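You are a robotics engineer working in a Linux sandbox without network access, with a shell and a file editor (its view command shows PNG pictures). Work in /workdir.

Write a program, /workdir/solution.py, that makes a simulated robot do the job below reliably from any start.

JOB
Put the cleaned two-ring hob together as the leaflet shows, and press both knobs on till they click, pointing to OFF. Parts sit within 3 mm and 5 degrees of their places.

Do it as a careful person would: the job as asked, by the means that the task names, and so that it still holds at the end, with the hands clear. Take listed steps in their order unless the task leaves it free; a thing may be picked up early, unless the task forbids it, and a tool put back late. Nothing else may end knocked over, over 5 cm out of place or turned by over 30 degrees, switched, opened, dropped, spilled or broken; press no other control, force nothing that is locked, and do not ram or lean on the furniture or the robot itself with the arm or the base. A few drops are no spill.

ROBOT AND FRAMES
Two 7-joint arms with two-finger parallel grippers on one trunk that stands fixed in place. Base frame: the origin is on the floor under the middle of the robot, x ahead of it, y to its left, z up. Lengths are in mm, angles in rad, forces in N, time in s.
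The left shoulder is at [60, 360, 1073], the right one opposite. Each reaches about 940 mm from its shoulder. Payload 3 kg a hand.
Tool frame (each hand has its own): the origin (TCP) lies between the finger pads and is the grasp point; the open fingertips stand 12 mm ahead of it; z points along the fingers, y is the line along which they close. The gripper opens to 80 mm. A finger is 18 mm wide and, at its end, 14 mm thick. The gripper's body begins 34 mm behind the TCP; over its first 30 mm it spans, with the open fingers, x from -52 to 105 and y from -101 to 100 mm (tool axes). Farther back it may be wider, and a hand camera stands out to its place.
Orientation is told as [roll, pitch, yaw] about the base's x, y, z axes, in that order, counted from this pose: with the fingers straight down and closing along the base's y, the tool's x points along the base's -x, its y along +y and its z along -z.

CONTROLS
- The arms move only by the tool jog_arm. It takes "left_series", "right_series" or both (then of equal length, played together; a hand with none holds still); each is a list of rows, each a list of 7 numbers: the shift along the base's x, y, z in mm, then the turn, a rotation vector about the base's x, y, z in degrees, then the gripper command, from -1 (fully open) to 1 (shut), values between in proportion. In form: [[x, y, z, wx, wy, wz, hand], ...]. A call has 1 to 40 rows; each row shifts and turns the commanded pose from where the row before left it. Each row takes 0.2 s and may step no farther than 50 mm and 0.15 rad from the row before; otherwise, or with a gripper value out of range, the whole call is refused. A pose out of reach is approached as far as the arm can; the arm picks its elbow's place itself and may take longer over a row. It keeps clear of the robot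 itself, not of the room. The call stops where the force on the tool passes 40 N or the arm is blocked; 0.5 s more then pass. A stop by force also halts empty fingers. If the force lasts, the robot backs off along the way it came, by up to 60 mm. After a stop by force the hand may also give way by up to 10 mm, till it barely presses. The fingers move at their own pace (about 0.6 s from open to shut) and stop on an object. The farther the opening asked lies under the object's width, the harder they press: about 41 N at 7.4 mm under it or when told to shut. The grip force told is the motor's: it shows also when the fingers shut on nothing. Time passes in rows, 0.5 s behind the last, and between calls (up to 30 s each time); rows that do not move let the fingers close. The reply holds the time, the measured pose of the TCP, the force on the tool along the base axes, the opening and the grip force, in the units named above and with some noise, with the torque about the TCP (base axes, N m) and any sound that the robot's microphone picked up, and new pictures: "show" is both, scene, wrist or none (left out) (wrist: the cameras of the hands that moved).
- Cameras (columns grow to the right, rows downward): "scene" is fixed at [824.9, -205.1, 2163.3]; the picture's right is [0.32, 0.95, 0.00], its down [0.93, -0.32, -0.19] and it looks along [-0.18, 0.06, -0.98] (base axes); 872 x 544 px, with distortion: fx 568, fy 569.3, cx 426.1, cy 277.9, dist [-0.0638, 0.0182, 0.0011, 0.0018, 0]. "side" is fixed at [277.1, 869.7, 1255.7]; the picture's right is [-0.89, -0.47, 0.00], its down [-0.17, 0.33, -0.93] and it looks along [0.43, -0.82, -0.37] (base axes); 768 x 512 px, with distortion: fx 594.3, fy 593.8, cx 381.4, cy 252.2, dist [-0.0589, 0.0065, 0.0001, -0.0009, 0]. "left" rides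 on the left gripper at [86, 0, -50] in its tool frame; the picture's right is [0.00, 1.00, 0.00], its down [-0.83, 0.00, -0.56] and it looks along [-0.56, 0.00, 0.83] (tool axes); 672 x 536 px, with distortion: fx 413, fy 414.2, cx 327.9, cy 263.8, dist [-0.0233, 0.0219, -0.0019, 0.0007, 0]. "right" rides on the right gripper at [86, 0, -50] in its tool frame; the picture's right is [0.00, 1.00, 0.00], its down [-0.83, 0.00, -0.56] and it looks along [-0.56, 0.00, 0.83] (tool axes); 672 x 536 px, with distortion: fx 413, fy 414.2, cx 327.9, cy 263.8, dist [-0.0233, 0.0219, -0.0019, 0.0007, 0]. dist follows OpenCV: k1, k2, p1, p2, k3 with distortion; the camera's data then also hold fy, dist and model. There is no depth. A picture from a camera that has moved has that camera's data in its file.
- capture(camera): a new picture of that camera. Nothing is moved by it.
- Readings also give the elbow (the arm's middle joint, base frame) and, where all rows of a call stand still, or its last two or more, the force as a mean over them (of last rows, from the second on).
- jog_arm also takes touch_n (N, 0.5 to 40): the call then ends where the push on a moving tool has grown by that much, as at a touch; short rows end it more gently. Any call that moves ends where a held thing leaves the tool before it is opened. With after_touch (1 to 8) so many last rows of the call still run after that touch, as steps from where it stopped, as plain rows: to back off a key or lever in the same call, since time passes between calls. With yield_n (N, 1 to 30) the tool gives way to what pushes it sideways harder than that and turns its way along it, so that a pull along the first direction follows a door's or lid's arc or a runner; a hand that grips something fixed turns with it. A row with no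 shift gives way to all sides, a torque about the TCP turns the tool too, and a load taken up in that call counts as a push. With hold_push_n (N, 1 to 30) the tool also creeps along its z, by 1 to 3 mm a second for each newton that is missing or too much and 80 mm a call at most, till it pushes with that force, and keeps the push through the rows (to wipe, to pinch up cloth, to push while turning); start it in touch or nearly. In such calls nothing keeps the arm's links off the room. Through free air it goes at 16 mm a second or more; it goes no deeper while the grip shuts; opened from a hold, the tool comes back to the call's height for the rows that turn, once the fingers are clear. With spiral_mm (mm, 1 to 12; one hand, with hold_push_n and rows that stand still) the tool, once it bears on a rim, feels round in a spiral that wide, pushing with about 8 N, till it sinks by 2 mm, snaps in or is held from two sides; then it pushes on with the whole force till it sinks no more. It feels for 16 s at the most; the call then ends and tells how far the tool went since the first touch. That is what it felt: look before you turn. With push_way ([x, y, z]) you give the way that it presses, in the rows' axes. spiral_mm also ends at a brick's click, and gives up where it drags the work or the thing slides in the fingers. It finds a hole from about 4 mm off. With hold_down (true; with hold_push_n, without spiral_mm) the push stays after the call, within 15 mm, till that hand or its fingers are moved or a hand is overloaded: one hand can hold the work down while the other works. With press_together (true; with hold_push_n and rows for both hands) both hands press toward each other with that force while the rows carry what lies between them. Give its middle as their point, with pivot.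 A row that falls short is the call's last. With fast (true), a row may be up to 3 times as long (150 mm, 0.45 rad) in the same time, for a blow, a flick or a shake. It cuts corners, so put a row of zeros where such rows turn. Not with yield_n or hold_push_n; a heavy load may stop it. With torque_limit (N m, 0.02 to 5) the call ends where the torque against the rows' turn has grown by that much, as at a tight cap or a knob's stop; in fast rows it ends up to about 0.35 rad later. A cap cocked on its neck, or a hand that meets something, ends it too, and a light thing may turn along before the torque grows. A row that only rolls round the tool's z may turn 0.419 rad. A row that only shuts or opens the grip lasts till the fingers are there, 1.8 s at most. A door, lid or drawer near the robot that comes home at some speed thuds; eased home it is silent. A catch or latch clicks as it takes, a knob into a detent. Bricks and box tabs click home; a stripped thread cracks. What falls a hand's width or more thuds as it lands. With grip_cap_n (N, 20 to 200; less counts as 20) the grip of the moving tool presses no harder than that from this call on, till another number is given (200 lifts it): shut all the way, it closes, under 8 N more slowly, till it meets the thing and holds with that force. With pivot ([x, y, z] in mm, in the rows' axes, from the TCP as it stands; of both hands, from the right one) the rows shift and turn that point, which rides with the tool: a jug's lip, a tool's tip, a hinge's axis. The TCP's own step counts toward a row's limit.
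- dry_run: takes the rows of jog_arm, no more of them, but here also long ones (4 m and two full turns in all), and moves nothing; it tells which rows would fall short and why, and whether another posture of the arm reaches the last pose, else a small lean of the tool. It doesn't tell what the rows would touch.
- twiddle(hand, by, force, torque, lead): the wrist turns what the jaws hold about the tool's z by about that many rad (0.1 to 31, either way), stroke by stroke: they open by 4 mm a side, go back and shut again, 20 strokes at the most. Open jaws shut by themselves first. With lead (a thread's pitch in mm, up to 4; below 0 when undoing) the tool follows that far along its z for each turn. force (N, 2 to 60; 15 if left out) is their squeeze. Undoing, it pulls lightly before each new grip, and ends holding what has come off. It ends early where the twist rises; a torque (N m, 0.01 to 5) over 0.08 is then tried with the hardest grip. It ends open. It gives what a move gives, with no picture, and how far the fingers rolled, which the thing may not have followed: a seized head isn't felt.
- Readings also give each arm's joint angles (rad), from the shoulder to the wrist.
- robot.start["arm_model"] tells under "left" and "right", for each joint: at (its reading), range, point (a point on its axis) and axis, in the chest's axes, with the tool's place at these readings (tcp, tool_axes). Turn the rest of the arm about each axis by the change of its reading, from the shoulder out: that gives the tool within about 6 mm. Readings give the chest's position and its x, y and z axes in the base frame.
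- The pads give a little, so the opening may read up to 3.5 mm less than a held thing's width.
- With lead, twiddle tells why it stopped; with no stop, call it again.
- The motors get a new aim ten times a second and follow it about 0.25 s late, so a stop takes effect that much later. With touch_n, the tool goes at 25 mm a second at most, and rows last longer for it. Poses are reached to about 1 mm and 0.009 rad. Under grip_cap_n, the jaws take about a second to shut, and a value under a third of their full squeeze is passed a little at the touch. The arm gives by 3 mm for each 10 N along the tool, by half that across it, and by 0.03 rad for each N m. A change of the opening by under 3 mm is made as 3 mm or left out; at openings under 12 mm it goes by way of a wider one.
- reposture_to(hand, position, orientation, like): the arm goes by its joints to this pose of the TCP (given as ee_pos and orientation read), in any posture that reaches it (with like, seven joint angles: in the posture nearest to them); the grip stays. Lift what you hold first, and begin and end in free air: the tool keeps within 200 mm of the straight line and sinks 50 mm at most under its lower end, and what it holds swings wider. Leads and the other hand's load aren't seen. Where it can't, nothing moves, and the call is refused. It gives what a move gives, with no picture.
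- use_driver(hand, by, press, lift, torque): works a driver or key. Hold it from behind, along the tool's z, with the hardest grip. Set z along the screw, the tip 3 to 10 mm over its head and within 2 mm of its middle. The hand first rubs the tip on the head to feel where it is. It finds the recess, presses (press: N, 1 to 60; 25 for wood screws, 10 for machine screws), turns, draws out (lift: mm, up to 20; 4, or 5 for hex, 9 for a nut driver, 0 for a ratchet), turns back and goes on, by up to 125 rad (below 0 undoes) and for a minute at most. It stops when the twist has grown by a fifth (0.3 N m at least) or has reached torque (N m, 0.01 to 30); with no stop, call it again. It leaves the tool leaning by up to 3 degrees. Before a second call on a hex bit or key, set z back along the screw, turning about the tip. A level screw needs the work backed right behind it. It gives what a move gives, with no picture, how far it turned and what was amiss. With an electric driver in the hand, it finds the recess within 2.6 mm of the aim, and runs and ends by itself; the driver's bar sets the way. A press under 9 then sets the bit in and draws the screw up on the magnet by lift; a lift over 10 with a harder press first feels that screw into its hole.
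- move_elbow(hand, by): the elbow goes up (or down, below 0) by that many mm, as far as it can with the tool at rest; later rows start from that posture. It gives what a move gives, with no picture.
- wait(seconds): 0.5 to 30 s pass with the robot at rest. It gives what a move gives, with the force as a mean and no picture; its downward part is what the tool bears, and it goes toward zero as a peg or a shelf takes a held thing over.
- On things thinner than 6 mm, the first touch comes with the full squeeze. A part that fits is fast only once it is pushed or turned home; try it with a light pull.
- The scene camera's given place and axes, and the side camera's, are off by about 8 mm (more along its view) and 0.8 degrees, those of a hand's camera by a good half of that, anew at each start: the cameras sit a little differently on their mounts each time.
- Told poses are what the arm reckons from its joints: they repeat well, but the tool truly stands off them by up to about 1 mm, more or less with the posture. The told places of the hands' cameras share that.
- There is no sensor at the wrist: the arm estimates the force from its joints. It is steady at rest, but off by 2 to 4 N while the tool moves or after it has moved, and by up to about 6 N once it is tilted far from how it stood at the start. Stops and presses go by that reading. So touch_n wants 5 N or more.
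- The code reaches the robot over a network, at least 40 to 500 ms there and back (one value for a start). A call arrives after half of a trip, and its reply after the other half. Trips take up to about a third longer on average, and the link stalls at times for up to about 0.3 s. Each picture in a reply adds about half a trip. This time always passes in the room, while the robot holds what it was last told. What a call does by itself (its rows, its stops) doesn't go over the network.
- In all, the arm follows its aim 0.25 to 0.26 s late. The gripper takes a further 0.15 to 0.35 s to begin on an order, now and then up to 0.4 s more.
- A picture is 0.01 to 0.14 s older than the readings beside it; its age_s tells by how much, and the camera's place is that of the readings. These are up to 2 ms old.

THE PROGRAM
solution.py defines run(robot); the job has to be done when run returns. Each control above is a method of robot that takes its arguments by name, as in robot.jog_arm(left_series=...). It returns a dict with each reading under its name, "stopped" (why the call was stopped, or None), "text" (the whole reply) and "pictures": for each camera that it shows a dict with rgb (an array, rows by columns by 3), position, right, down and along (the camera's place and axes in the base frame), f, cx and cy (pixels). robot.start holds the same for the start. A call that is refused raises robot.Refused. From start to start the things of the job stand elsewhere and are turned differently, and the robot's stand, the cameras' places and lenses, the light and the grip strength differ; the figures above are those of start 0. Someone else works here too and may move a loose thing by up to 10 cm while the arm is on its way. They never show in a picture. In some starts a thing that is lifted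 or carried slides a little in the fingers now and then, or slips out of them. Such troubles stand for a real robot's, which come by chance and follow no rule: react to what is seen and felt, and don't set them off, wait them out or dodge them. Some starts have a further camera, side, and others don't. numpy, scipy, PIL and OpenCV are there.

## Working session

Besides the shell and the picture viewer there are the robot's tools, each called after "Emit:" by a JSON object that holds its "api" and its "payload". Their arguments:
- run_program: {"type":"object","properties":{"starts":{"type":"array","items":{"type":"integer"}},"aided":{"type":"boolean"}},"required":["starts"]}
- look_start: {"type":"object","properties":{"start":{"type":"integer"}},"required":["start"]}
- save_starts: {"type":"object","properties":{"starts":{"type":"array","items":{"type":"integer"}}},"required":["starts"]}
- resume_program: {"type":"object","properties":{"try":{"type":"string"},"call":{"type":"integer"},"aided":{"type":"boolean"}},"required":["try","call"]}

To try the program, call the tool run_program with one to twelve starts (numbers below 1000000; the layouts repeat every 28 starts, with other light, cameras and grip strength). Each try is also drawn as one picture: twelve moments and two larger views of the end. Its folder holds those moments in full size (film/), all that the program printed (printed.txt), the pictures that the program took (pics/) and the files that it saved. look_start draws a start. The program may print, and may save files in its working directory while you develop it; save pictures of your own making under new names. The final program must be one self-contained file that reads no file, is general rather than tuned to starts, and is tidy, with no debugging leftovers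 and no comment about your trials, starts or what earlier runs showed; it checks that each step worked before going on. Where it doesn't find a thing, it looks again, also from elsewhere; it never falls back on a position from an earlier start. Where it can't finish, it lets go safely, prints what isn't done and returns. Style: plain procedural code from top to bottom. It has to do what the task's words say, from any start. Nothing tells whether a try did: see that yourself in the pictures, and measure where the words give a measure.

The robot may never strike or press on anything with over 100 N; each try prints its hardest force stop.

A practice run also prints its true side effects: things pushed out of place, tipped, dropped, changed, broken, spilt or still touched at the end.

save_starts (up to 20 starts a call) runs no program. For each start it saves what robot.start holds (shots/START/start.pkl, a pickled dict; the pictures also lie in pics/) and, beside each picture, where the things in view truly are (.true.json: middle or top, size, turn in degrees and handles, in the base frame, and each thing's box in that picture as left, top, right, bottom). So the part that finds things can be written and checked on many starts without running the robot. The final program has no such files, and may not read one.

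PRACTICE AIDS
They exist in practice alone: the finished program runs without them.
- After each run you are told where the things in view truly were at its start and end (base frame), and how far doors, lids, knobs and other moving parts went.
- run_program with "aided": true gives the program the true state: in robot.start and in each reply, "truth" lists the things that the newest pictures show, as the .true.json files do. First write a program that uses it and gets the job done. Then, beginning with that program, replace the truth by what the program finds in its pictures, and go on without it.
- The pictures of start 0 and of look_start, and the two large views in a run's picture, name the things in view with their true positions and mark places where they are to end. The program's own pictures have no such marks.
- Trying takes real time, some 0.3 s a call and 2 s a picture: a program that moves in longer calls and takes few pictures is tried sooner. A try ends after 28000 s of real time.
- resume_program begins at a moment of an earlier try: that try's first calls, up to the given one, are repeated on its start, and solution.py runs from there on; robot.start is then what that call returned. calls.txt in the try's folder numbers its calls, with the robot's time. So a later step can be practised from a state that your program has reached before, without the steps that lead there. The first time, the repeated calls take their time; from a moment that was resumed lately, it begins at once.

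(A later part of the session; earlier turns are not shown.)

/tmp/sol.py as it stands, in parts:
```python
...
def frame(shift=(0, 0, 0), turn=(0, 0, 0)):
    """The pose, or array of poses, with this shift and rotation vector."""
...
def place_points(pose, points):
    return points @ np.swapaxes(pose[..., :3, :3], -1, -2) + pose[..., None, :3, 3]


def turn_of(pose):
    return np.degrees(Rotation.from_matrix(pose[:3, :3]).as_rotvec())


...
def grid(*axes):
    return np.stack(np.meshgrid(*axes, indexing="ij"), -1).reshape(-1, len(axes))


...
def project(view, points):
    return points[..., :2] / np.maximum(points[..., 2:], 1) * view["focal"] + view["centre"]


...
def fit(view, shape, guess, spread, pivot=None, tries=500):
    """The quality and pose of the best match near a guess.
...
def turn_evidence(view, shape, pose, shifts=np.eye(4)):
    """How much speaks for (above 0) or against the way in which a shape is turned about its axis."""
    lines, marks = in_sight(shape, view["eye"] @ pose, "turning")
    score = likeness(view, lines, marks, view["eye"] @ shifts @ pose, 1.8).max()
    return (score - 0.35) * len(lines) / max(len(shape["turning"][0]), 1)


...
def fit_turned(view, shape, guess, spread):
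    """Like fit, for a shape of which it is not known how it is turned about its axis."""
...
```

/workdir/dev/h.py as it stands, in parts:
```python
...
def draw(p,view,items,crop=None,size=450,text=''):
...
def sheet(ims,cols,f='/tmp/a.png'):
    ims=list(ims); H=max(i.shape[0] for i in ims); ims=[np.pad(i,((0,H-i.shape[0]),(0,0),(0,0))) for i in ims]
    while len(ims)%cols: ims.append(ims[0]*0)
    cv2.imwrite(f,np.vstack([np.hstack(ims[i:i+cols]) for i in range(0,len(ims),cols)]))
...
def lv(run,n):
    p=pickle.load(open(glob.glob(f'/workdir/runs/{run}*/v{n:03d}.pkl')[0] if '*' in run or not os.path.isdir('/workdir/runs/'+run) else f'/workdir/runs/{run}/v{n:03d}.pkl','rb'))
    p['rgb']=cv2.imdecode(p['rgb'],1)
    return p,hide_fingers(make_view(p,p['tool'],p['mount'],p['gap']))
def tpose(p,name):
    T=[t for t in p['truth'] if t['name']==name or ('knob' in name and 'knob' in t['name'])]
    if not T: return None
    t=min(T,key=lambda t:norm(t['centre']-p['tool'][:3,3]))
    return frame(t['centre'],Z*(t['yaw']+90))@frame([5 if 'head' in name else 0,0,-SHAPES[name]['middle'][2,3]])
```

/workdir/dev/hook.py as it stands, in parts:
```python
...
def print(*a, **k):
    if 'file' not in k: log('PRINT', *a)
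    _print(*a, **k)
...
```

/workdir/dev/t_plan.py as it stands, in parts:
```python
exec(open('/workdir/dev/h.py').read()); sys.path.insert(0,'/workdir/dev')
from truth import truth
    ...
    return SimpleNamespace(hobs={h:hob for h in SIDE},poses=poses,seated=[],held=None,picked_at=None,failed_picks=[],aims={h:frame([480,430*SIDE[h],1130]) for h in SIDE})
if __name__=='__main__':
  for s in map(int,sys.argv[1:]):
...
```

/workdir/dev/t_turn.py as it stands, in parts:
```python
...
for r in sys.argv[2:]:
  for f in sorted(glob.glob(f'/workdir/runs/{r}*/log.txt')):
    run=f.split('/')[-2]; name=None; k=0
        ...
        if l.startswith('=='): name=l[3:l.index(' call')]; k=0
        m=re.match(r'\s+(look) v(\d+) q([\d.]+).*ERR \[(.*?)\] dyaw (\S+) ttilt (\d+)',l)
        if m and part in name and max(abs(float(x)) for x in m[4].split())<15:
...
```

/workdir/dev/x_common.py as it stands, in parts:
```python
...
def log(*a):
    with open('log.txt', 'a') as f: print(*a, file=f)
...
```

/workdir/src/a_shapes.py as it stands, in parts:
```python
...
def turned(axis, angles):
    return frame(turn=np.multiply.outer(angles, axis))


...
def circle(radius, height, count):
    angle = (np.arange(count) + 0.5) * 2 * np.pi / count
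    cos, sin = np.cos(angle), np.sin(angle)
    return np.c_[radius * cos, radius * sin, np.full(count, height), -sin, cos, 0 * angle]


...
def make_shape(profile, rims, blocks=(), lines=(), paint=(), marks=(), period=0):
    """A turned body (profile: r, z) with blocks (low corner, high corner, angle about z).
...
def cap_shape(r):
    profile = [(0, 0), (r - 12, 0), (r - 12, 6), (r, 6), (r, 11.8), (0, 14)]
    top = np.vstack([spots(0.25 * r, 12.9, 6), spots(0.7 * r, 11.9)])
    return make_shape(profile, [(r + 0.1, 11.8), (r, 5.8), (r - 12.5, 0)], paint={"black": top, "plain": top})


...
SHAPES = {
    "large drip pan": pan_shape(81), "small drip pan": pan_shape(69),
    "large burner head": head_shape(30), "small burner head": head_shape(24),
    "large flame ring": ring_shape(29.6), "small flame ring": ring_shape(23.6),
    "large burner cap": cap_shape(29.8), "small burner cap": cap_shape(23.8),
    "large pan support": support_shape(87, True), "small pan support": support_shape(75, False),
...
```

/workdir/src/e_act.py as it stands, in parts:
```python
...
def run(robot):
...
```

```bash
cd /workdir; awk '/== flip/{f=1} f' runs/017_start3/log.txt | cut -c1-230 | awk '/== large drip pan/{p=1} /== large flame ring|== small flame ring/{p=0} /== large pan support/{p=1} !p' | grep -v "touch_n.*gap [0-9.]*  \[\]$" | head -150
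```

```text
== flip small burner cap call 34
   pick plan ('right', '(602.2,-825.4,839.3 y0.0 t0.9)', 48, 'seat', 'reach 627')
   look v15 q0.96 (603.1,-825.8,820.1 y-0.0 t0.1) moved [ 1.  -0.2 -1.1]  ERR [0.1 0.2 0. ] dyaw 0 ttilt 0
   pick plan ('right', '(603.1,-825.8,838.3 y-0.0 t0.1)', 48, 'seat', 'reach 628')
   hold v16 q0.89 gap 46.4 (602.5,-825.4,845.2 y-0.1 t0.1) change [ 0.1  0.1 -0.1] [ 0.3 -0.1  0. ]  ERR [0.5 0.6 0.2] dyaw 0 ttilt 0
  HAND OVER right call 41
   hold v17 q0.84 gap 46.4 (643.5,-0.9,1062.8 y-44.3 t90.1) change [-0.1 -0.1  0.1] [-0.2  0.5 -0. ]  ERR [-0.4  0.1 -0.2] dyaw 0 ttilt 90
   hold v19 q0.74 gap 46.4 (643.6,-1.4,1062.4 y-44.8 t90.1) change [ 0.1 -1.2  0. ] [-0.  -0.1 -0. ]  ERR [-0.4 -0.4 -0.6] dyaw 0 ttilt 90
   put plan: set down (593.7,-9.8,911.7 y85.8 t180.0) hand (593.6,-11.0,912.3 y-90.0 t0.1)
   hold v20 q0.81 gap 46.4 (593.6,-10.5,925.6 y0.9 t179.6) change [-0.1  0.1  0.3] [-0.3  0.1 -0. ]  ERR [-0.4 -0.6 -0.3] dyaw 0 ttilt 180
   put plan: set down (647.8,-129.8,911.7 y85.8 t180.0) hand (647.8,-130.8,912.5 y-90.0 t0.4)
   hold v21 q0.77 gap 46.4 (647.5,-130.3,925.6 y9.5 t179.3) change [ 0.1 -0.1 -0.2] [ 0.6 -0.2  0. ]  ERR [-0.5 -0.3 -0.4] dyaw 0 ttilt 180
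   put plan: set down (593.7,-9.8,911.7 y85.8 t180.0) hand (593.6,-11.0,912.3 y-90.0 t0.3)
   hold v22 q0.84 gap 46.4 (593.5,-9.8,925.5 y63.3 t179.6) change [-0.2  0.1  0.3] [-0.5  0.2 -0. ]  ERR [-0.5 -0.8 -0.5] dyaw 0 ttilt 180
   put plan: set down (647.8,-129.8,911.7 y85.8 t180.0) hand (647.9,-130.8,912.5 y-90.0 t0.3)
   hold v23 q0.79 gap 46.4 (647.8,-130.0,926.0 y15.7 t179.6) change [ 0.1 -0.2 -0.3] [ 0.6 -0.2  0. ]  ERR [-0.2  0.1  0. ] dyaw 0 ttilt 180
PRINT flip small burner cap the small burner cap does not keep still in the hand
   put plan: set down (593.7,-9.8,911.7 y85.8 t180.0) hand (593.7,-11.0,912.3 y-90.0 t0.4)
   hold v24 q0.79 gap 46.4 (593.7,-9.8,925.4 y11.1 t179.1) change [-0.1  0.2  0.3] [-0.6  0.1 -0. ]  ERR [-0.3  0.1 -0.5] dyaw 0 ttilt 179
   put plan: set down (593.7,-9.8,911.7 y85.8 t180.0) hand (593.8,-10.8,912.6 y-90.0 t0.3)
   lowered to (593.8,-10.8,912.6 y-90.0 t0.3) miss [ 0.6 -0.1 -0.5] reach 564
== flip large burner cap call 67
   pick plan ('left', '(795.1,397.4,839.0 y-90.0 t0.2)', 60, 'seat', 'reach 648')
   look v25 q0.93 (793.0,396.7,822.9 y-0.0 t0.1) moved [-2.2 -0.8  2.1]  ERR [-0.  -0.4 -0.1] dyaw 0 ttilt 0
   pick plan ('left', '(793.0,396.6,841.1 y-90.0 t0.1)', 60, 'seat', 'reach 647')
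   hold v26 q0.89 gap 58.6 (793.0,397.3,848.3 y0.0 t0.1) change [-0.   0.3  0.8] [-0.2  0.2 -0.2]  ERR [0.  0.3 0.3] dyaw 0 ttilt 0
  HAND OVER left call 74
   hold v27 q0.77 gap 58.6 (643.7,0.6,1062.1 y45.1 t90.2) change [-0. -0. -0.] [ 0. -0.  0.]  ERR [-0.3  0.6  0.1] dyaw 0 ttilt 90
   hold v29 q0.80 gap 58.3 (644.0,0.9,1061.7 y45.3 t89.9) change [-0.4  0.2 -0.1] [ 0.4  0.3 -0. ]  ERR [-0.1  0.9 -0.3] dyaw 0 ttilt 90
   put plan: set down (674.8,-99.7,911.7 y85.8 t180.0) hand (675.2,-99.6,912.2 y0.0 t0.5)
   hold v30 q0.83 gap 58.3 (675.2,-100.4,925.5 y16.2 t179.9) change [ 0.  -0.  -0.1] [-0.  -0.2  0. ]  ERR [ 0.2  0.6 -0.5] dyaw 0 ttilt 179
   put plan: set down (674.8,-99.7,911.7 y85.8 t180.0) hand (675.2,-99.6,912.1 y0.0 t0.4)
   lowered to (675.2,-99.6,912.1 y0.0 t0.4) miss [ 0.5 -0.6 -0.3] reach 583
   look v31 q0.89 (675.6,-100.1,893.1 y0.1 t0.1) moved [  0.3   0.2 -18.3]  ERR [-0.4 -0.1 -4.9] dyaw 0 ttilt 180
   look v32 q0.87 (675.5,-100.1,911.1 y12.5 t179.5) moved [ 0.2  0.2 -0.4]  ERR [-0.5 -0.2 -0.9] dyaw 0 ttilt 180
   look v33 q0.85 (675.6,-100.4,911.4 y87.8 t178.4) moved [ 0.3 -0.  -0.1]  ERR [-0.5 -0.2 -0.6] dyaw 0 ttilt 180
   look v34 q0.84 (676.2,-99.9,910.6 y175.7 t178.6) moved [ 0.8  0.5 -0.8]  ERR [-0.   0.1 -1.3] dyaw 0 ttilt 180
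== flip small flame ring call 100
   pick plan ('right', '(685.3,-711.4,841.5 y0.0 t1.6)', 47, 'seat', 'reach 635')
   look v35 q0.81 (683.4,-711.4,822.7 y-0.0 t0.5) moved [-1.3 -0.3  2. ]  ERR [-0.5  0.6 -0.1] dyaw 0 ttilt 0
   pick plan ('right', '(683.6,-711.4,843.4 y-0.0 t0.5)', 47, 'seat', 'reach 630')
   hold v36 q0.69 gap 47.5 (683.5,-711.6,847.2 y-0.0 t0.3) change [ 0.4 -0.  -0.3] [-0.1 -0.8 -0. ]  ERR [ 0.5  0.4 -0.6] dyaw 0 ttilt 0
  HAND OVER right call 107
   hold v37 q0.66 gap 47.2 (644.0,5.2,1062.4 y-45.1 t90.1) change [ 0.8 -0.1  0.3] [ 0.1  0.2 -0. ]  ERR [-1.1  0.   0.3] dyaw 0 ttilt 90
   hold v39 q0.68 gap 47.2 (645.7,5.3,1061.0 y-45.9 t90.3) change [-0.  -0.9 -0.8] [ 0.4  0.2 -0. ]  ERR [-0.5  0.1 -0. ] dyaw 0 ttilt 90
   put plan: set down (647.7,50.2,916.2 y85.8 t180.0) hand (647.7,49.2,910.0 y-90.0 t0.5)
   hold v40 q0.66 gap 47.2 (648.0,51.1,929.5 y-70.7 t179.6) change [0.1 0.1 0. ] [-0.2 -0.4  0. ]  ERR [-0.  -1.   0.3] dyaw 0 ttilt 179
   put plan: set down (593.7,80.2,916.2 y85.8 t180.0) hand (593.6,79.3,910.1 y-90.0 t0.3)
   hold v41 q0.63 gap 47.2 (593.7,80.5,929.8 y14.1 t179.8) change [-0.1  0.1  0.1] [ 0.3  0.1 -0. ]  ERR [-0.3 -0.5 -0.4] dyaw 0 ttilt 179
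   put plan: set down (593.7,80.2,916.2 y85.8 t180.0) hand (593.6,79.4,910.2 y-90.0 t0.6)
   lowered to (593.6,79.4,910.2 y-90.0 t0.6) miss [0.5 0.5 0.3] reach 515
   look v42 q0.86 (594.4,80.7,916.5 y160.4 t178.9) moved [ 0.2 -0.   0. ]  ERR [ 0.2 -0.3  0.3] dyaw 0 ttilt 180
   look v43 q0.88 (594.2,80.6,916.4 y-166.8 t179.2) moved [ 0.  -0.1 -0.2]  ERR [ 0.3 -0.4  0.2] dyaw 0 ttilt 180
   look v44 q0.88 (594.8,80.4,915.8 y142.3 t178.5) moved [ 0.6 -0.3 -0.7]  ERR [ 0.6 -0.5 -0.4] dyaw 0 ttilt 180
   look v45 q0.87 (594.8,81.2,915.6 y-161.5 t179.0) moved [ 0.7  0.5 -1. ]  ERR [ 0.6  0.2 -0.6] dyaw 0 ttilt 180
== large flame ring call 218 t 475.5 cpu 64
   pick plan ('left', '(702.6,437.6,841.5 y0.0 t0.3)', 59, 'seat', 'reach 560')
   look v65 q0.82 (702.0,436.4,822.9 y-0.0 t0.1) moved [-0.6 -1.   2.1]  ERR [-0.1 -0.5  0.1] dyaw 0 ttilt 0
   pick plan ('left', '(701.9,436.5,843.6 y-0.0 t0.1)', 59, 'seat', 'reach 559')
   hold v66 q0.72 gap 59.4 (701.5,436.3,848.4 y-0.1 t0.1) change [-0.2  0.   0.3] [0.1 0.  0. ]  ERR [ 0.5 -0.7 -0.4] dyaw 0 ttilt 0
   hold v67 q0.75 gap 59.4 (728.7,-0.3,941.2 y-0.1 t0.3) change [-0.   0.1  0.1] [ 0.3 -0.1  0. ]  ERR [-0.4 -0.3 -0.6] dyaw 0 ttilt 0
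   lowered to (729.4,0.1,942.1 y-0.0 t0.4) miss [ 0.  -0.6  0.3] reach 676
   look v68 q0.82 (729.1,-0.8,921.8 y0.0 t0.2) moved [ 0.  -0.3 -0.4]  ERR [0.1 0.2 0. ] dyaw 0 ttilt 0
   seat True (0.0,-0.9,-0.1 y0.0 t0.2)
  find_again small flame ring (594.1,80.7,916.5 y52.9 t179.7)
   look v70 q0.85 (594.5,80.6,916.5 y167.5 t178.8) moved [ 4.2 -0.4 23. ]  ERR [ 0.3 -0.4  0.3] dyaw 0 ttilt 180
  found (594.5,80.6,916.5 y167.5 t178.8) pics 69 70 cpu 1
== small flame ring call 239 t 514.5 cpu 67
   pick plan ('left', '(594.4,80.6,911.1 y-0.0 t1.2)', 47, 'hand over', 'reach 521')
   look v71 q0.85 (594.2,80.8,916.2 y174.5 t178.9) moved [-0.3  0.2 -0.2]  ERR [ 0.4 -0.2  0. ] dyaw 0 ttilt 180
   pick plan ('left', '(594.3,80.8,910.8 y-0.0 t1.1)', 47, 'hand over', 'reach 513')
      #244 l {} [594.   80.8 911.2] F [-1.3, -0.2, 0.3] gap 52.9 stopped in row 1 (left hand): the force on the tool passed its limit at 40 N (the readings are from after the  []
      SHORT #244 left goal (594.4,80.7,910.7 y-0.0 t1.0) now (594.0,80.8,911.2 y0.1 t1.5) q [0.367, 0.36, 0.122, 2.033, -0.086, 0.731, 0.545] elbow [232.1, 283.0, 1340.1] reach 513 ["left joints allow a turn about the tool's z of:
PRINT small flame ring: the fingers did not close on the small flame ring
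   pick plan ('left', '(594.3,80.8,910.8 y-30.0 t1.1)', 47, 'hand over', 'reach 513')
   look v72 q0.85 (594.5,80.7,916.2 y149.2 t178.6) moved [ 0.3 -0.1 -0. ]  ERR [ 0.7 -0.4  0. ] dyaw 0 ttilt 180
   pick plan ('left', '(594.6,80.7,910.8 y-30.0 t1.4)', 47, 'hand over', 'reach 512')
   hold v73 q0.70 gap 46.7 (595.0,80.4,940.6 y113.0 t178.2) change [0.7 0.4 0.1] [-0.7  0.3 -0. ]  ERR [ 1.2 -0.7 -0.6] dyaw 0 ttilt 180
  HAND OVER left call 253
   hold v74 q0.70 gap 46.7 (642.4,22.0,1062.1 y13.2 t92.3) change [-0.7 -0.3 -0.7] [ 1.8 -2.4 -0. ]  ERR [ 0.1 -0.2 -0.3] dyaw 0 ttilt 92
   hold v76 q0.70 gap 46.7 (642.2,22.1,1061.7 y13.9 t92.0) change [-0.1 -0.   0.4] [0.2 0.2 0. ]  ERR [-0.9 -0.1  0.4] dyaw 0 ttilt 92
   hold v77 q0.71 gap 46.7 (730.1,-266.2,941.2 y60.2 t0.6) change [ 0.1 -0.2 -0. ] [-0.7 -0.  -0. ]  ERR [ 0.  -0.1 -0.6] dyaw 0 ttilt 0
      #268 r {'touch_n': 6} [ 728.9 -265.6  942.7] F [1.3, 0.6, 2.4] gap 46.7 stopped in row 8 (right hand): the force on the tool changed by as much as was asked; the commanded pose now l []
   lowered to (728.8,-264.7,942.2 y0.0 t0.5) miss [ 0.1 -0.9  0.5] reach 593
   look v78 q0.82 (729.1,-265.2,921.6 y60.1 t0.0) moved [ 0.   0.3 -0.8]  ERR [ 0.1  0.8 -0.2] dyaw 0 ttilt 0
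   seat True (0.1,-0.5,-0.2 y60.1 t0.0)
  find_again large burner cap (675.3,-100.3,911.5 y-152.0 t180.0)
   look v80 q0.89 (675.8,-100.1,893.1 y0.0 t0.1) moved [ 0.9  0.2 -0.1]  ERR [-0.2 -0.1 -4.9] dyaw 0 ttilt 180
  found (675.8,-100.1,893.1 y0.0 t0.1) pics 79 80 cpu 2
== large burner cap call 277 t 586.6 cpu 72
   pick plan ('right', '(675.8,-100.1,911.3 y45.0 t0.1)', 60, 'seat', 'reach 582')
   look v81 q0.85 (675.8,-100.3,911.2 y104.0 t179.3) moved [-0.  -0.2 18.1]  ERR [-0.3 -0.2 -0.8] dyaw 0 ttilt 180
   pick plan ('right', '(675.8,-100.3,911.7 y45.0 t0.7)', 60, 'hand over', 'reach 583')
   hold v82 q0.80 gap 58.3 (675.3,-100.4,936.4 y-140.0 t179.4) change [-0.4  0.4 -0.4] [-0.6 -0.1 -0. ]  ERR [ 0.2 -0.4 -0.6] dyaw 0 ttilt 180
  HAND OVER right call 284
   hold v83 q0.81 gap 58.3 (643.3,-18.6,1062.6 y89.7 t90.3) change [-0.2  0.   0. ] [-0.1  0.4  0. ]  ERR [-0.7  0.4 -0.4] dyaw 0 ttilt 91
   hold v85 q0.78 gap 58.6 (643.1,-18.8,1062.4 y89.6 t90.9) change [0.2 0.1 0.6] [-0.6  0.2  0. ]  ERR [0.1 0.2 0.3] dyaw 0 ttilt 91
   hold v86 q0.80 gap 58.6 (728.5,0.2,951.5 y135.1 t0.3) change [0.2 0.1 0. ] [-0.3 -0.1 -0. ]  ERR [0.5 0.2 0.5] dyaw 0 ttilt 0
   lowered to (729.7,0.1,952.5 y-0.0 t0.9) miss [-0.1  0.1  0.6] reach 679
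   look v87 q0.92 (729.1,0.3,935.0 y135.1 t0.1) moved [ 0.2  0.1 -0.5]  ERR [ 0.2  0.3 -0. ] dyaw 0 ttilt 0
   seat True (0.1,0.2,0.1 y135.2 t0.1)
  find_again small burner cap (594.4,-9.9,911.2 y-127.2 t180.0)
   look v89 q0.90 (594.5,-9.6,893.3 y-0.0 t0.1) moved [ 1.  -0.1 -0.5]  ERR [ 0.5  0.4 -4.7] dyaw 0 ttilt 180
  found (594.5,-9.6,893.3 y-0.0 t0.1) pics 88 89 cpu 2
== small burner cap call 308 t 649.0 cpu 76
   pick plan ('right', '(594.5,-9.6,911.5 y-0.0 t0.1)', 48, 'seat', 'reach 553')
   look v90 q0.89 (594.4,-9.4,893.4 y-0.0 t0.2) moved [-0.1  0.2  0. ]  ERR [ 0.4  0.6 -4.7] dyaw 0 ttilt 180
   pick plan ('right', '(594.4,-9.4,911.6 y-0.0 t0.2)', 48, 'seat', 'reach 552')
   hold v91 q0.82 gap 46.4 (593.5,-9.5,918.3 y0.0 t1.1) change [-0.4 -0.1  0.1] [-0.8 -0.3  0. ]  ERR [-0.5  0.6 -4.8] dyaw 0 ttilt 179
   hold v92 q0.73 gap 46.4 (728.4,-264.5,952.1 y-0.1 t0.1) change [-0.5  0.1  0.3] [0.2 0.1 0. ]  ERR [-0.6  0.5 -3.9] dyaw 0 ttilt 180
      #320 r {'touch_n': 6} [ 729.8 -265.3  955. ] F [0.6, 0.2, 2.0] gap 46.4 stopped in row 8 (right hand): the force on the tool changed by as much as was asked; the commanded pose now l []
   lowered to (729.9,-264.9,952.6 y0.0 t0.7) miss [-0.1 -0.4  2.4] reach 595
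   look v93 q0.90 (729.1,-264.4,936.4 y-0.1 t0.4) moved [ 0.3  0.6 -0.8]  ERR [ 0.1  0.5 -4.6] dyaw 0 ttilt 180
   seat True (0.2,0.3,1.6 y-0.1 t0.4)
```

```bash
cd /workdir && awk '/== flip/{f=1} f' runs/017_start6/log.txt | cut -c1-330 | grep -v "touch_n.*gap [0-9.]*  \[\]$" | head -90
```

```text
== flip large burner head call 42
   pick plan ('right', '(583.6,-577.4,846.9 y24.6 t0.9)', 60, 'seat', 'reach 477')
   look v19 q0.77 (582.4,-578.0,822.6 y-5.1 t1.0) moved [-1.5 -0.9  0.7]  ERR [-0.4  0.2 -0.4] dyaw -0 ttilt 0
   pick plan ('right', '(582.7,-578.4,847.6 y24.9 t1.0)', 60, 'seat', 'reach 482')
   hold v20 q0.77 gap 59.2 (582.7,-577.8,847.6 y-5.6 t0.6) change [ 0.6 -0.3 -0. ] [-0.4 -1.2 -0.6]  ERR [ 0.6 -0.4 -0.5] dyaw -1 ttilt 0
  HAND OVER right call 49
   hold v21 q0.78 gap 59.2 (643.1,12.4,1062.6 y-89.6 t90.3) change [-0.3 -0.1  0.2] [-0.2  0.4  0.4]  ERR [ 0.1 -0.6 -0.5] dyaw 0 ttilt 90
   hold v23 q0.63 gap 58.5 (641.9,12.5,1063.0 y-87.9 t90.5) change [0.2 0.5 0.8] [ 0.9 -0.6  0.5]  ERR [ 0.2 -0.5 -0.1] dyaw 1 ttilt 90
   put plan: set down (675.0,-80.3,924.0 y-12.3 t180.0) hand (674.9,-80.0,911.8 y-134.5 t1.1)
   hold v24 q0.71 gap 58.5 (674.0,-80.1,938.2 y164.6 t179.8) change [ 0.1 -0.1 -0.1] [ 0.1  0.1 -0. ]  ERR [ 0.1  0.9 -0.8] dyaw -15 ttilt 179
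   put plan: set down (675.0,-80.3,924.0 y-12.3 t180.0) hand (674.7,-80.1,911.7 y-134.5 t1.1)
   lowered to (674.7,-80.1,911.7 y-134.5 t1.1) miss [ 0.1 -0.2 -0.4] reach 666
   look v25 q0.59 (673.8,-80.9,925.6 y-88.2 t178.8) moved [-1.3 -0.5  2. ]  ERR [-2.   1.3  1.6] dyaw 92 ttilt 180
   look v26 q0.68 (674.5,-81.6,924.6 y-120.0 t177.5) moved [-0.5 -1.2  1. ]  ERR [-1.   0.7  0.4] dyaw 60 ttilt 180
   look v27 q0.73 (675.2,-79.7,924.4 y-10.3 t177.2) moved [0.1 0.7 0.8]  ERR [-0.8  1.6  0.4] dyaw 170 ttilt 180
   look v28 q0.68 (673.9,-81.1,925.9 y178.4 t178.2) moved [-1.2 -0.6  2.3]  ERR [-1.7  0.9  1.7] dyaw -2 ttilt 180
== flip small burner head call 75
   pick plan ('left', '(587.2,458.3,847.0 y-94.0 t1.4)', 48, 'seat', 'reach 444')
   look v29 q0.76 (586.2,458.4,822.7 y-134.9 t0.3) moved [-1.6 -0.1  0.7]  ERR [-1.2  0.9 -0.3] dyaw -1 ttilt 0
   pick plan ('left', '(586.3,458.4,847.7 y-94.9 t0.3)', 48, 'seat', 'reach 449')
   hold v30 q0.72 gap 47.0 (585.5,457.4,847.3 y-135.1 t0.4) change [0.9 0.8 0.4] [ 0.8  0.1 -0.2]  ERR [-1.   0.  -0.7] dyaw -1 ttilt 0
  HAND OVER left call 82
   hold v31 q0.74 gap 47.0 (644.3,-11.8,1062.5 y-89.4 t90.1) change [-0.2  0.1 -0.1] [ 0.1 -0.   0.5]  ERR [-0.8  0.2 -0.5] dyaw 1 ttilt 90
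   hold v33 q0.61 gap 46.8 (644.2,-12.2,1063.2 y-91.2 t90.7) change [-0.4  0.4  0.9] [-0.8 -0.6 -0.3]  ERR [-0.4 -0.3  0. ] dyaw -1 ttilt 90
   put plan: set down (648.0,9.7,924.0 y17.7 t180.0) hand (648.7,9.9,911.9 y-165.3 t1.0)
   hold v34 q0.64 gap 46.6 (650.8,12.1,937.0 y138.1 t179.3) change [ 2.5 -2.4  0.4] [-0.2  0.4  0.2]  ERR [ 0.6 -0.4 -0.1] dyaw -12 ttilt 179
   put plan: set down (648.0,9.7,924.0 y17.7 t180.0) hand (645.3,9.1,912.4 y-165.1 t0.9)
   lowered to (645.3,9.1,912.4 y-165.1 t0.9) miss [-0.8  0.9  0. ] reach 602
   look v35 q0.74 (646.4,10.4,924.8 y-132.0 t177.1) moved [-0.8 -0.2  0.7]  ERR [-0.3 -1.   0.6] dyaw 78 ttilt 180
   look v36 q0.79 (646.7,10.1,924.6 y-80.0 t177.2) moved [-0.5 -0.6  0.6]  ERR [-0.1 -1.1  0.5] dyaw 130 ttilt 180
   look v37 q0.69 (646.7,11.9,925.9 y116.8 t178.6) moved [-0.5  1.2  1.9]  ERR [-0.4  0.2  1.8] dyaw -33 ttilt 180
   look v38 q0.71 (646.8,10.7,926.0 y-101.5 t178.3) moved [-0.4  0.1  1.9]  ERR [-0.2 -0.6  1.9] dyaw 109 ttilt 180
== flip left knob call 109
   pick plan ('left', '(916.5,501.6,839.4 y15.8 t31.7)', 35, 'set down', 'reach 693')
   look v39 q0.74 (918.5,504.4,821.0 y89.0 t3.0) moved [-1.4  2.3 -0. ]  ERR [ 1.2  0.6 -1.7] dyaw -10 ttilt 0
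   pick plan ('left', '(915.8,503.8,839.5 y14.0 t30.0)', 35, 'set down', 'reach 695')
   hold v40 q0.64 gap 35.3 (915.9,504.3,847.8 y89.0 t1.1) change [-0.5  2.8  1.7] [-1.9 -0.6 -0. ]  ERR [-2.8  0.3 -0.8] dyaw -10 ttilt 0
  HAND OVER left call 117
PRINT flip left knob the left hand cannot reach there
   put plan: set down (594.0,99.7,898.0 y0.0 t0.0) hand (593.6,100.0,914.7 y-74.9 t31.0)
      SHORT #121 left goal (593.6,100.0,928.7 y-74.9 t31.0) now (729.6,401.0,1150.1 y-6.5 t34.6) q [-0.028, 0.084, -0.054, 1.958, 0.396, 0.564, -0.475] elbow [168.0, 368.1, 1381.2] reach 1225 ["left joints allow a turn about the tool's z of: [3.142, -2.443]"]
   hold v41 q0.73 gap 35.3 (594.4,98.5,911.9 y0.0 t1.8) change [-0.1 -0.7  0.3] [-1.8 -0.3 -0.1]  ERR [-0.6  1.9  0.3] dyaw -11 ttilt 1
   put plan: set down (594.0,-200.3,898.0 y0.0 t0.0) hand (593.9,-199.8,914.4 y-74.8 t29.1)
   hold v42 q0.61 gap 35.1 (594.7,-200.5,911.9 y-0.2 t0.4) change [ 0.   0.3 -0. ] [ 0.4 -0.1 -0. ]  ERR [-0.2  2.4 -0.8] dyaw -10 ttilt 1
   put plan: set down (594.0,-200.3,898.0 y0.0 t0.0) hand (593.9,-199.9,914.4 y-74.8 t29.5)
      #127 l {'touch_n': 6} [ 593.9 -200.1  914.4] F [1.8, 0.3, 1.6] gap 35.1 stopped in row 7 (left hand): the force on the tool changed by as much as was asked; the commanded pose now li []
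   lowered to (593.9,-199.9,914.4 y-74.8 t29.5) miss [ 0.  -0.2 -0. ] reach 606
== flip large flame ring call 129
   pick plan ('left', '(695.8,465.4,840.9 y-30.0 t0.7)', 59, 'seat', 'reach 556')
   look v43 q0.80 (694.4,466.3,822.5 y0.0 t0.2) moved [-1.5  1.1  2.3]  ERR [-0.5  0.4 -0.3] dyaw 0 ttilt 0
   pick plan ('left', '(694.5,466.4,843.2 y45.0 t0.2)', 59, 'seat', 'reach 556')
   look v44 q0.82 (694.4,466.7,822.5 y0.0 t0.3) moved [-0.   0.4 -0. ]  ERR [-0.6  0.7 -0.3] dyaw 0 ttilt 0
   pick plan ('left', '(694.4,466.7,843.2 y45.0 t0.3)', 59, 'seat', 'reach 556')
   hold v45 q0.75 gap 58.7 (694.3,466.3,847.5 y0.3 t0.2) change [-0.1 -0.2  0.1] [-0.3 -0.3  0. ]  ERR [-0.8  0.3 -0.3] dyaw 0 ttilt 0
  HAND OVER left call 138
   hold v46 q0.76 gap 58.7 (644.2,-4.9,1062.6 y-89.9 t89.6) change [-0.1 -0.  -0.1] [0.2 0.3 0. ]  ERR [-0.8  0.3 -0.3] dyaw 0 ttilt 89
   hold v48 q0.74 gap 58.7 (644.7,-5.4,1063.4 y-90.0 t89.3) change [-0.   0.  -1.4] [ 0.8  0.7 -0. ]  ERR [-0.3 -0.2  0.5] dyaw 0 ttilt 89
   put plan: set down (621.0,99.7,916.4 y17.7 t180.0) hand (620.9,99.7,909.6 y-165.0 t1.0)
      SHORT #151 right goal (620.9,99.7,923.6 y-165.0 t1.0) now (626.0,85.5,934.3 y160.4 t12.7) q [2.854, -1.452, -1.581, 1.499, -1.36, 1.367, -1.6] elbow [383.9, -369.9, 1109.8] reach 645 ["right joints allow a turn about the tool's z of: [3.665, -1.92]"]
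      SHORT #152 right goal (620.9,99.7,923.6 y-165.0 t1.0) now (625.9,85.8,934.1 y161.5 t12.4) q [2.855, -1.449, -1.583, 1.499, -1.363, 1.368, -1.616] elbow [383.9, -369.9, 1109.8] reach 643 ['right hand out of reach, approached as far as the arm can: row 1 (row 1: joint 1 at its end (1 is at the shoulder); short by 3.0 mm and 
PRINT flip large flame ring the right hand did not get where it was to go (None)
   put plan: set down (621.0,99.7,916.4 y17.7 t180.0) hand (620.9,99.7,909.6 y-165.0 t1.0)
      SHORT #154 right goal (620.9,99.7,923.6 y-165.0 t1.0) now (625.8,86.0,945.5 y161.5 t12.4) q [2.857, -1.415, -1.59, 1.494, -1.328, 1.365, -1.62] elbow [383.0, -369.2, 1119.9] reach 644 ['right hand out of reach, approached as far as the arm can: row 3 (row 3: joint 1 at its end (1 is at the shoulder); short by 3.0 mm and 0.
      SHORT #155 right goal (620.9,99.7,923.6 y-165.0 t1.0) now (625.8,86.0,945.4 y161.5 t12.4) q [2.857, -1.417, -1.59, 1.496, -1.328, 1.365, -1.62] elbow [383.0, -369.2, 1119.9] reach 643 ['right hand out of reach, approached as far as the arm can: row 1 (row 1: joint 1 at its end (1 is at the shoulder); short by 4.0 mm and 0.
```

```bash
cd /workdir && export OMP_NUM_THREADS=1 && rm -f /tmp/a.png && cat > /tmp/t1.py <<'E'
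exec(open('/workdir/dev/h.py').read())
ims=[]
def crop(run,n,name,half=42,size=300,gamma=.45):
    p,v=lv(run,n); T=[t for t in p['truth'] if t['name']==name or ('knob' in name and 'knob' in t['name'])]
    t=min(T,key=lambda t:norm(t['centre']-p['tool'][:3,3]))
    c=place_points(v['eye'],np.array([t['centre']],float)); u=project(v,c)[0]; h=half*413/c[0,2]
    lens=np.array([[p["f"],0,p["cx"]],[0,p["fy"],p["cy"]],[0,0,1]])
    im=cv2.undistort(p['rgb'],lens,np.array(p['dist']))[:,:,::-1]; im=(255*(im/255.)**gamma).astype(np.uint8)
    s=size/2/h; M=np.array([[s,0,size/2-u[0]*s],[0,s,size/2-u[1]*s]]); im=cv2.warpAffine(im,M,(size,size),flags=cv2.INTER_CUBIC)
    cv2.putText(im,'%s v%d t%d'%(run[4:],n,t['tilt']),(3,12),0,.45,(0,255,255),1); return im
if __name__=='__main__':
    for n in (25,31,32,33,80,81,82): ims.append(crop('017_start3',n,'large burner cap'))
    for n in (15,16,89,90,91,92,93): ims.append(crop('017_start3',n,'small burner cap',34))
    for n in (25,26,27,28): ims.append(crop('017_start6',n,'large burner head',50,gamma=.7))
    for n in (39,41): ims.append(crop('017_start6',n,'left knob',30))
    sheet(ims,5)
E
python /tmp/t1.py
```

```text
(no output)
```

View /tmp/a.png

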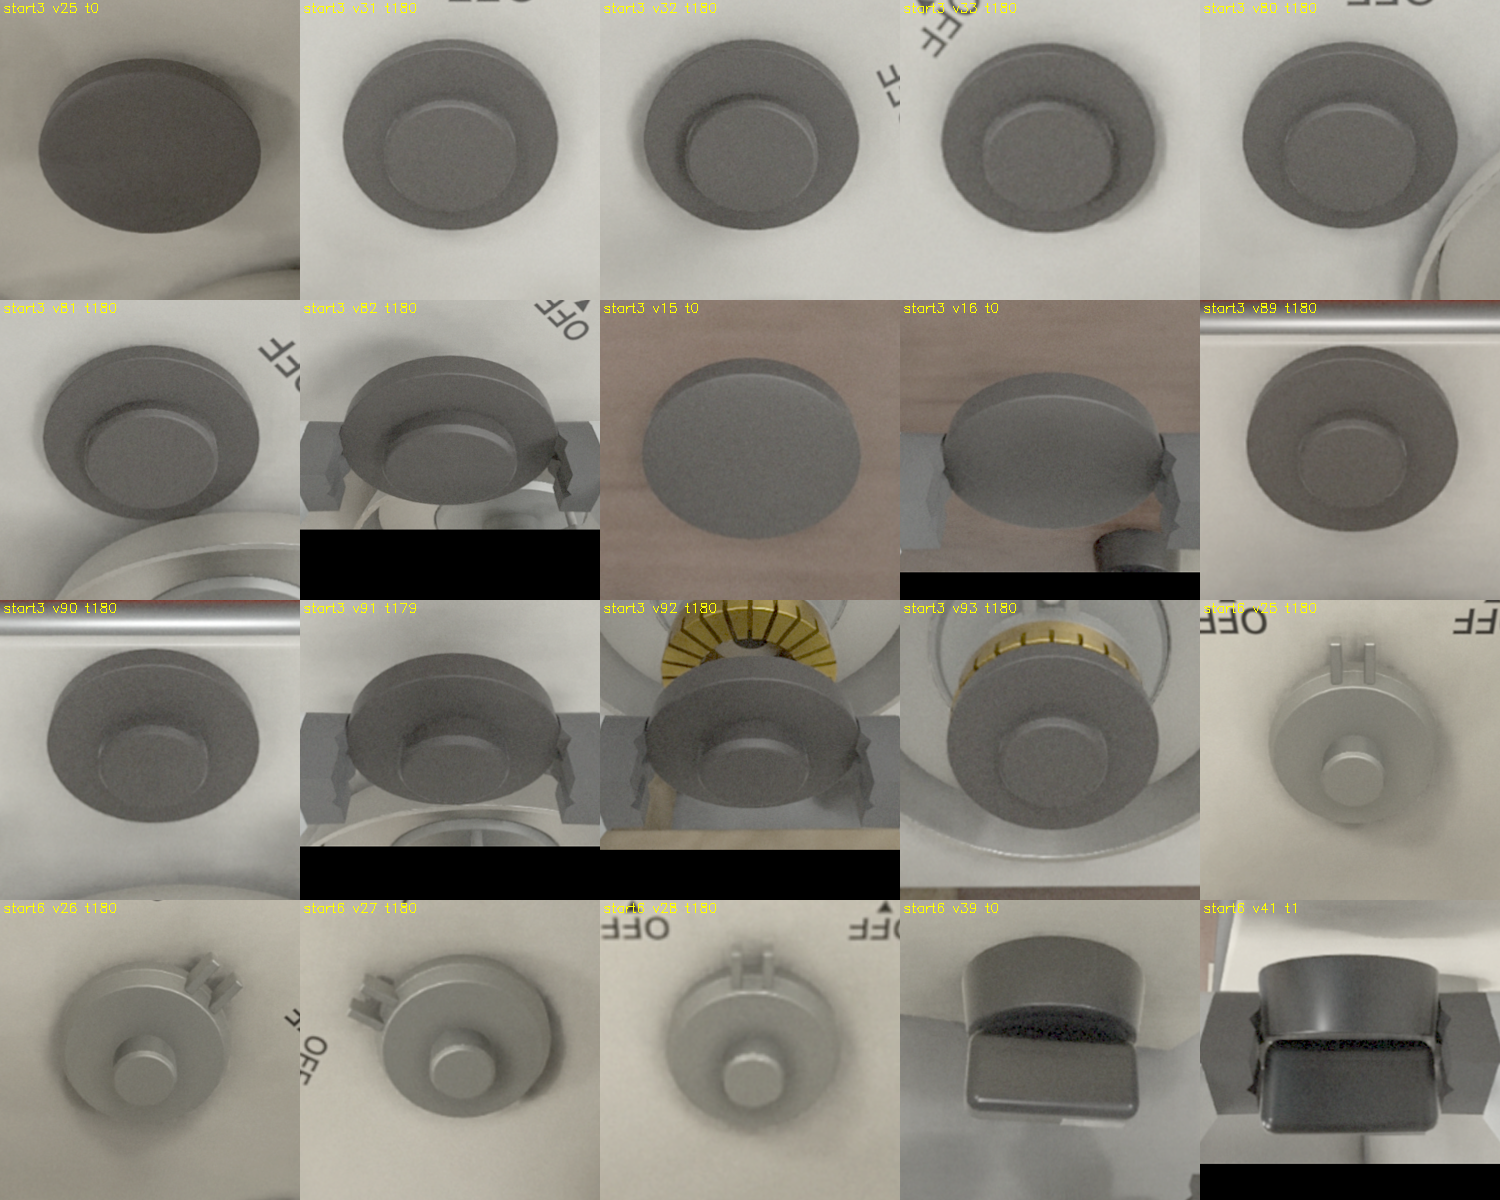

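```bash
cd /workdir && export OMP_NUM_THREADS=1 && python - <<'E'
s=open('src/a_shapes.py').read()
s=s.replace('''    return make_shape(profile, [(r + 0.1, 11.8), (r, 5.8), (r - 12.5, 0)], paint={"black": top, "plain": top})''',
'''    return make_shape(profile, [(r + 0.1, 11.8), (r, 5.8), (r - 12.5, 0)], lines=[circle(r - 12.5, 0, 24)],
                      paint={"black": top, "plain": top})''')
open('src/a_shapes.py','w').write(s)
E
cat > dev/t_cap.py <<'E'
exec(open('/workdir/dev/h.py').read())
import re
R=[]
for r in sys.argv[1:]:
  for f in sorted(glob.glob(f'/workdir/runs/{r}*/log.txt')):
    run=f.split('/')[-2]; name=None
    for l in open(f):
        if l.startswith('=='): name=l[3:l.index(' call')].replace('flip ','')
        if 'find_again' in l: name=l.split('find_again ')[1].split(' (')[0]
        m=re.match(r'\s+(look) v(\d+) q([\d.]+).*ERR \[(.*?)\] dyaw (\S+) ttilt (\d+)',l)
        if m and 'cap' in name and max(abs(float(x)) for x in m[4].split())<15 and (int(m[6])<5 or int(m[6])>175):
            p,v=lv(run,int(m[2])); T=tpose(p,name); sh=SHAPES[name]; flip=sh['middle']@turned(X,180)@inv(sh['middle'])
            a=fit(v,sh,T,(3,3,1.5,2.5,2.5,.01)); b=fit_turned(v,sh,a[1]@flip,(2,2,4,3,3,6))
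            ea,eb=turn_evidence(v,sh,a[1]),turn_evidence(v,sh,b[1]); inverted=int(m[6])>90
            d=b[0]+.5*eb-a[0]-.5*ea
            R.append((inverted,d))
            if inverted or d>-.1: print(run,m[2],name,m[6],'up %.2f %.2f down %.2f %.2f  d %.2f'%(a[0],ea,b[0],eb,d),((b[1]@sh['middle'])-(T@sh['middle']))[:3,3])
R=np.array(R); print('upright',np.percentile(R[R[:,0]==0,1],[0,50,90,100]),(R[:,0]==0).sum(),'inverted',np.percentile(R[R[:,0]==1,1],[0,10,50,100]))
E
python dev/t_cap.py 015 017 012
```

```text
015_start5 55 small burner cap 180 up 0.87 -0.00 down 0.79 0.25  d 0.04 [ 0.36 -0.43  0.23]
015_start5 58 small burner cap 180 up 0.89 -0.00 down 0.87 0.42  d 0.20 [0.55 0.24 0.64]
017_start3 31 large burner cap 180 up 0.85 -0.00 down 0.87 0.40  d 0.22 [-0.46 -0.14 -0.47]
017_start3 32 large burner cap 180 up 0.82 -0.00 down 0.88 0.42  d 0.27 [-0.46 -0.17 -0.83]
017_start3 33 large burner cap 180 up 0.79 -0.00 down 0.86 0.44  d 0.29 [-0.53 -0.22 -0.48]
017_start3 34 large burner cap 180 up 0.80 -0.00 down 0.84 0.44  d 0.27 [ 0.47  0.19 -2.65]
017_start3 80 large burner cap 180 up 0.86 -0.00 down 0.84 0.33  d 0.14 [-0.42 -0.12 -0.4 ]
017_start3 81 large burner cap 180 up 0.87 -0.00 down 0.88 0.41  d 0.21 [-0.38 -0.28 -0.75]
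017_start3 89 small burner cap 180 up 0.88 -0.00 down 0.81 0.28  d 0.07 [ 0.61  0.4  -1.07]
017_start3 90 small burner cap 180 up 0.92 -0.00 down 0.75 -0.03  d -0.19 [ 0.33  0.56 -0.75]
017_start3 93 small burner cap 180 up 0.89 -0.00 down 0.84 0.31  d 0.10 [-0.09  0.47 -0.64]
upright [-0.45 -0.42 -0.32 -0.2 ] 44 inverted [-0.19  0.04  0.2   0.29]
```

```bash
cd /workdir && export OMP_NUM_THREADS=1 && rm -f /tmp/a.png && cat > /tmp/t2.py <<'E'
exec(open('/workdir/dev/h.py').read())
ims=[]
for name,ns in (('large burner head',(25,26,27,28)),('small burner head',(35,36,37,38))):
  for n in ns:
    p,v=lv('017_start6',n); sh=SHAPES[name]; G=p['poses'][name]
    s,P=fit(v,sh,G,(3,3,1.5,2.5,2.5,6))
    print(n,'%.2f'%s,(P-G)[:3,3],turn_of(P@inv(G)),'ev %.2f'%turn_evidence(v,sh,P), 'ev by yaw',np.array([turn_evidence(v,sh,P@turned(Z,a),frame(grid((-1,0,1),(-1,0,1),[0]))) for a in range(0,360,24)]))
    ims.append(draw(p,v,[(sh,P)],True,370,str(n)))
sheet(ims,4)
E
python /tmp/t2.py
```

```text
25 0.59 [-1.   -0.45  1.38] [ 0.74 -1.34 -0.03] ev 0.08 ev by yaw [ 0.19 -0.23 -0.27 -0.24 -0.21 -0.21 -0.21 -0.18 -0.22 -0.23 -0.24 -0.24 -0.23 -0.27 -0.2 ]
26 0.66 [-0.19 -1.37  0.99] [ 1.77 -1.26  0.03] ev 0.22 ev by yaw [ 0.22 -0.17 -0.21 -0.23 -0.23 -0.2  -0.28 -0.21 -0.23 -0.22 -0.22 -0.24 -0.2  -0.27 -0.2 ]
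27 0.73 [0.26 0.52 0.39] [-2.65  0.05  0.18] ev 0.23 ev by yaw [ 0.25 -0.14 -0.28 -0.26 -0.22 -0.25 -0.23 -0.22 -0.2  -0.23 -0.3  -0.23 -0.23 -0.23 -0.16]
28 0.68 [-0.8  -0.63  1.58] [ 0.04 -1.77  0.18] ev 0.08 ev by yaw [ 0.13 -0.16 -0.24 -0.24 -0.13 -0.19 -0.22 -0.22 -0.23 -0.22 -0.23 -0.23 -0.26 -0.25 -0.19]
35 0.75 [-0.55 -0.5   1.1 ] [ 1.61 -1.48  0.68] ev 0.31 ev by yaw [ 0.31 -0.11 -0.2  -0.22 -0.22 -0.19 -0.22 -0.23 -0.23 -0.24 -0.23 -0.25 -0.25 -0.23 -0.16]
36 0.78 [-0.48 -0.61  0.59] [ 1.91 -2.12  0.1 ] ev 0.31 ev by yaw [ 0.31 -0.06 -0.23 -0.23 -0.21 -0.17 -0.2  -0.23 -0.23 -0.27 -0.25 -0.31 -0.28 -0.26 -0.01]
37 0.68 [-0.3   1.1   1.41] [-0.84 -0.84  0.02] ev 0.07 ev by yaw [ 0.16 -0.13 -0.11 -0.17 -0.23 -0.23 -0.21 -0.22 -0.28 -0.23 -0.23 -0.22 -0.24 -0.26 -0.14]
38 0.70 [0.1  0.12 1.15] [ 0.84 -1.43  0.4 ] ev 0.12 ev by yaw [ 0.18 -0.05 -0.23 -0.23 -0.23 -0.21 -0.24 -0.22 -0.23 -0.23 -0.24 -0.26 -0.26 -0.25 -0.13]
```

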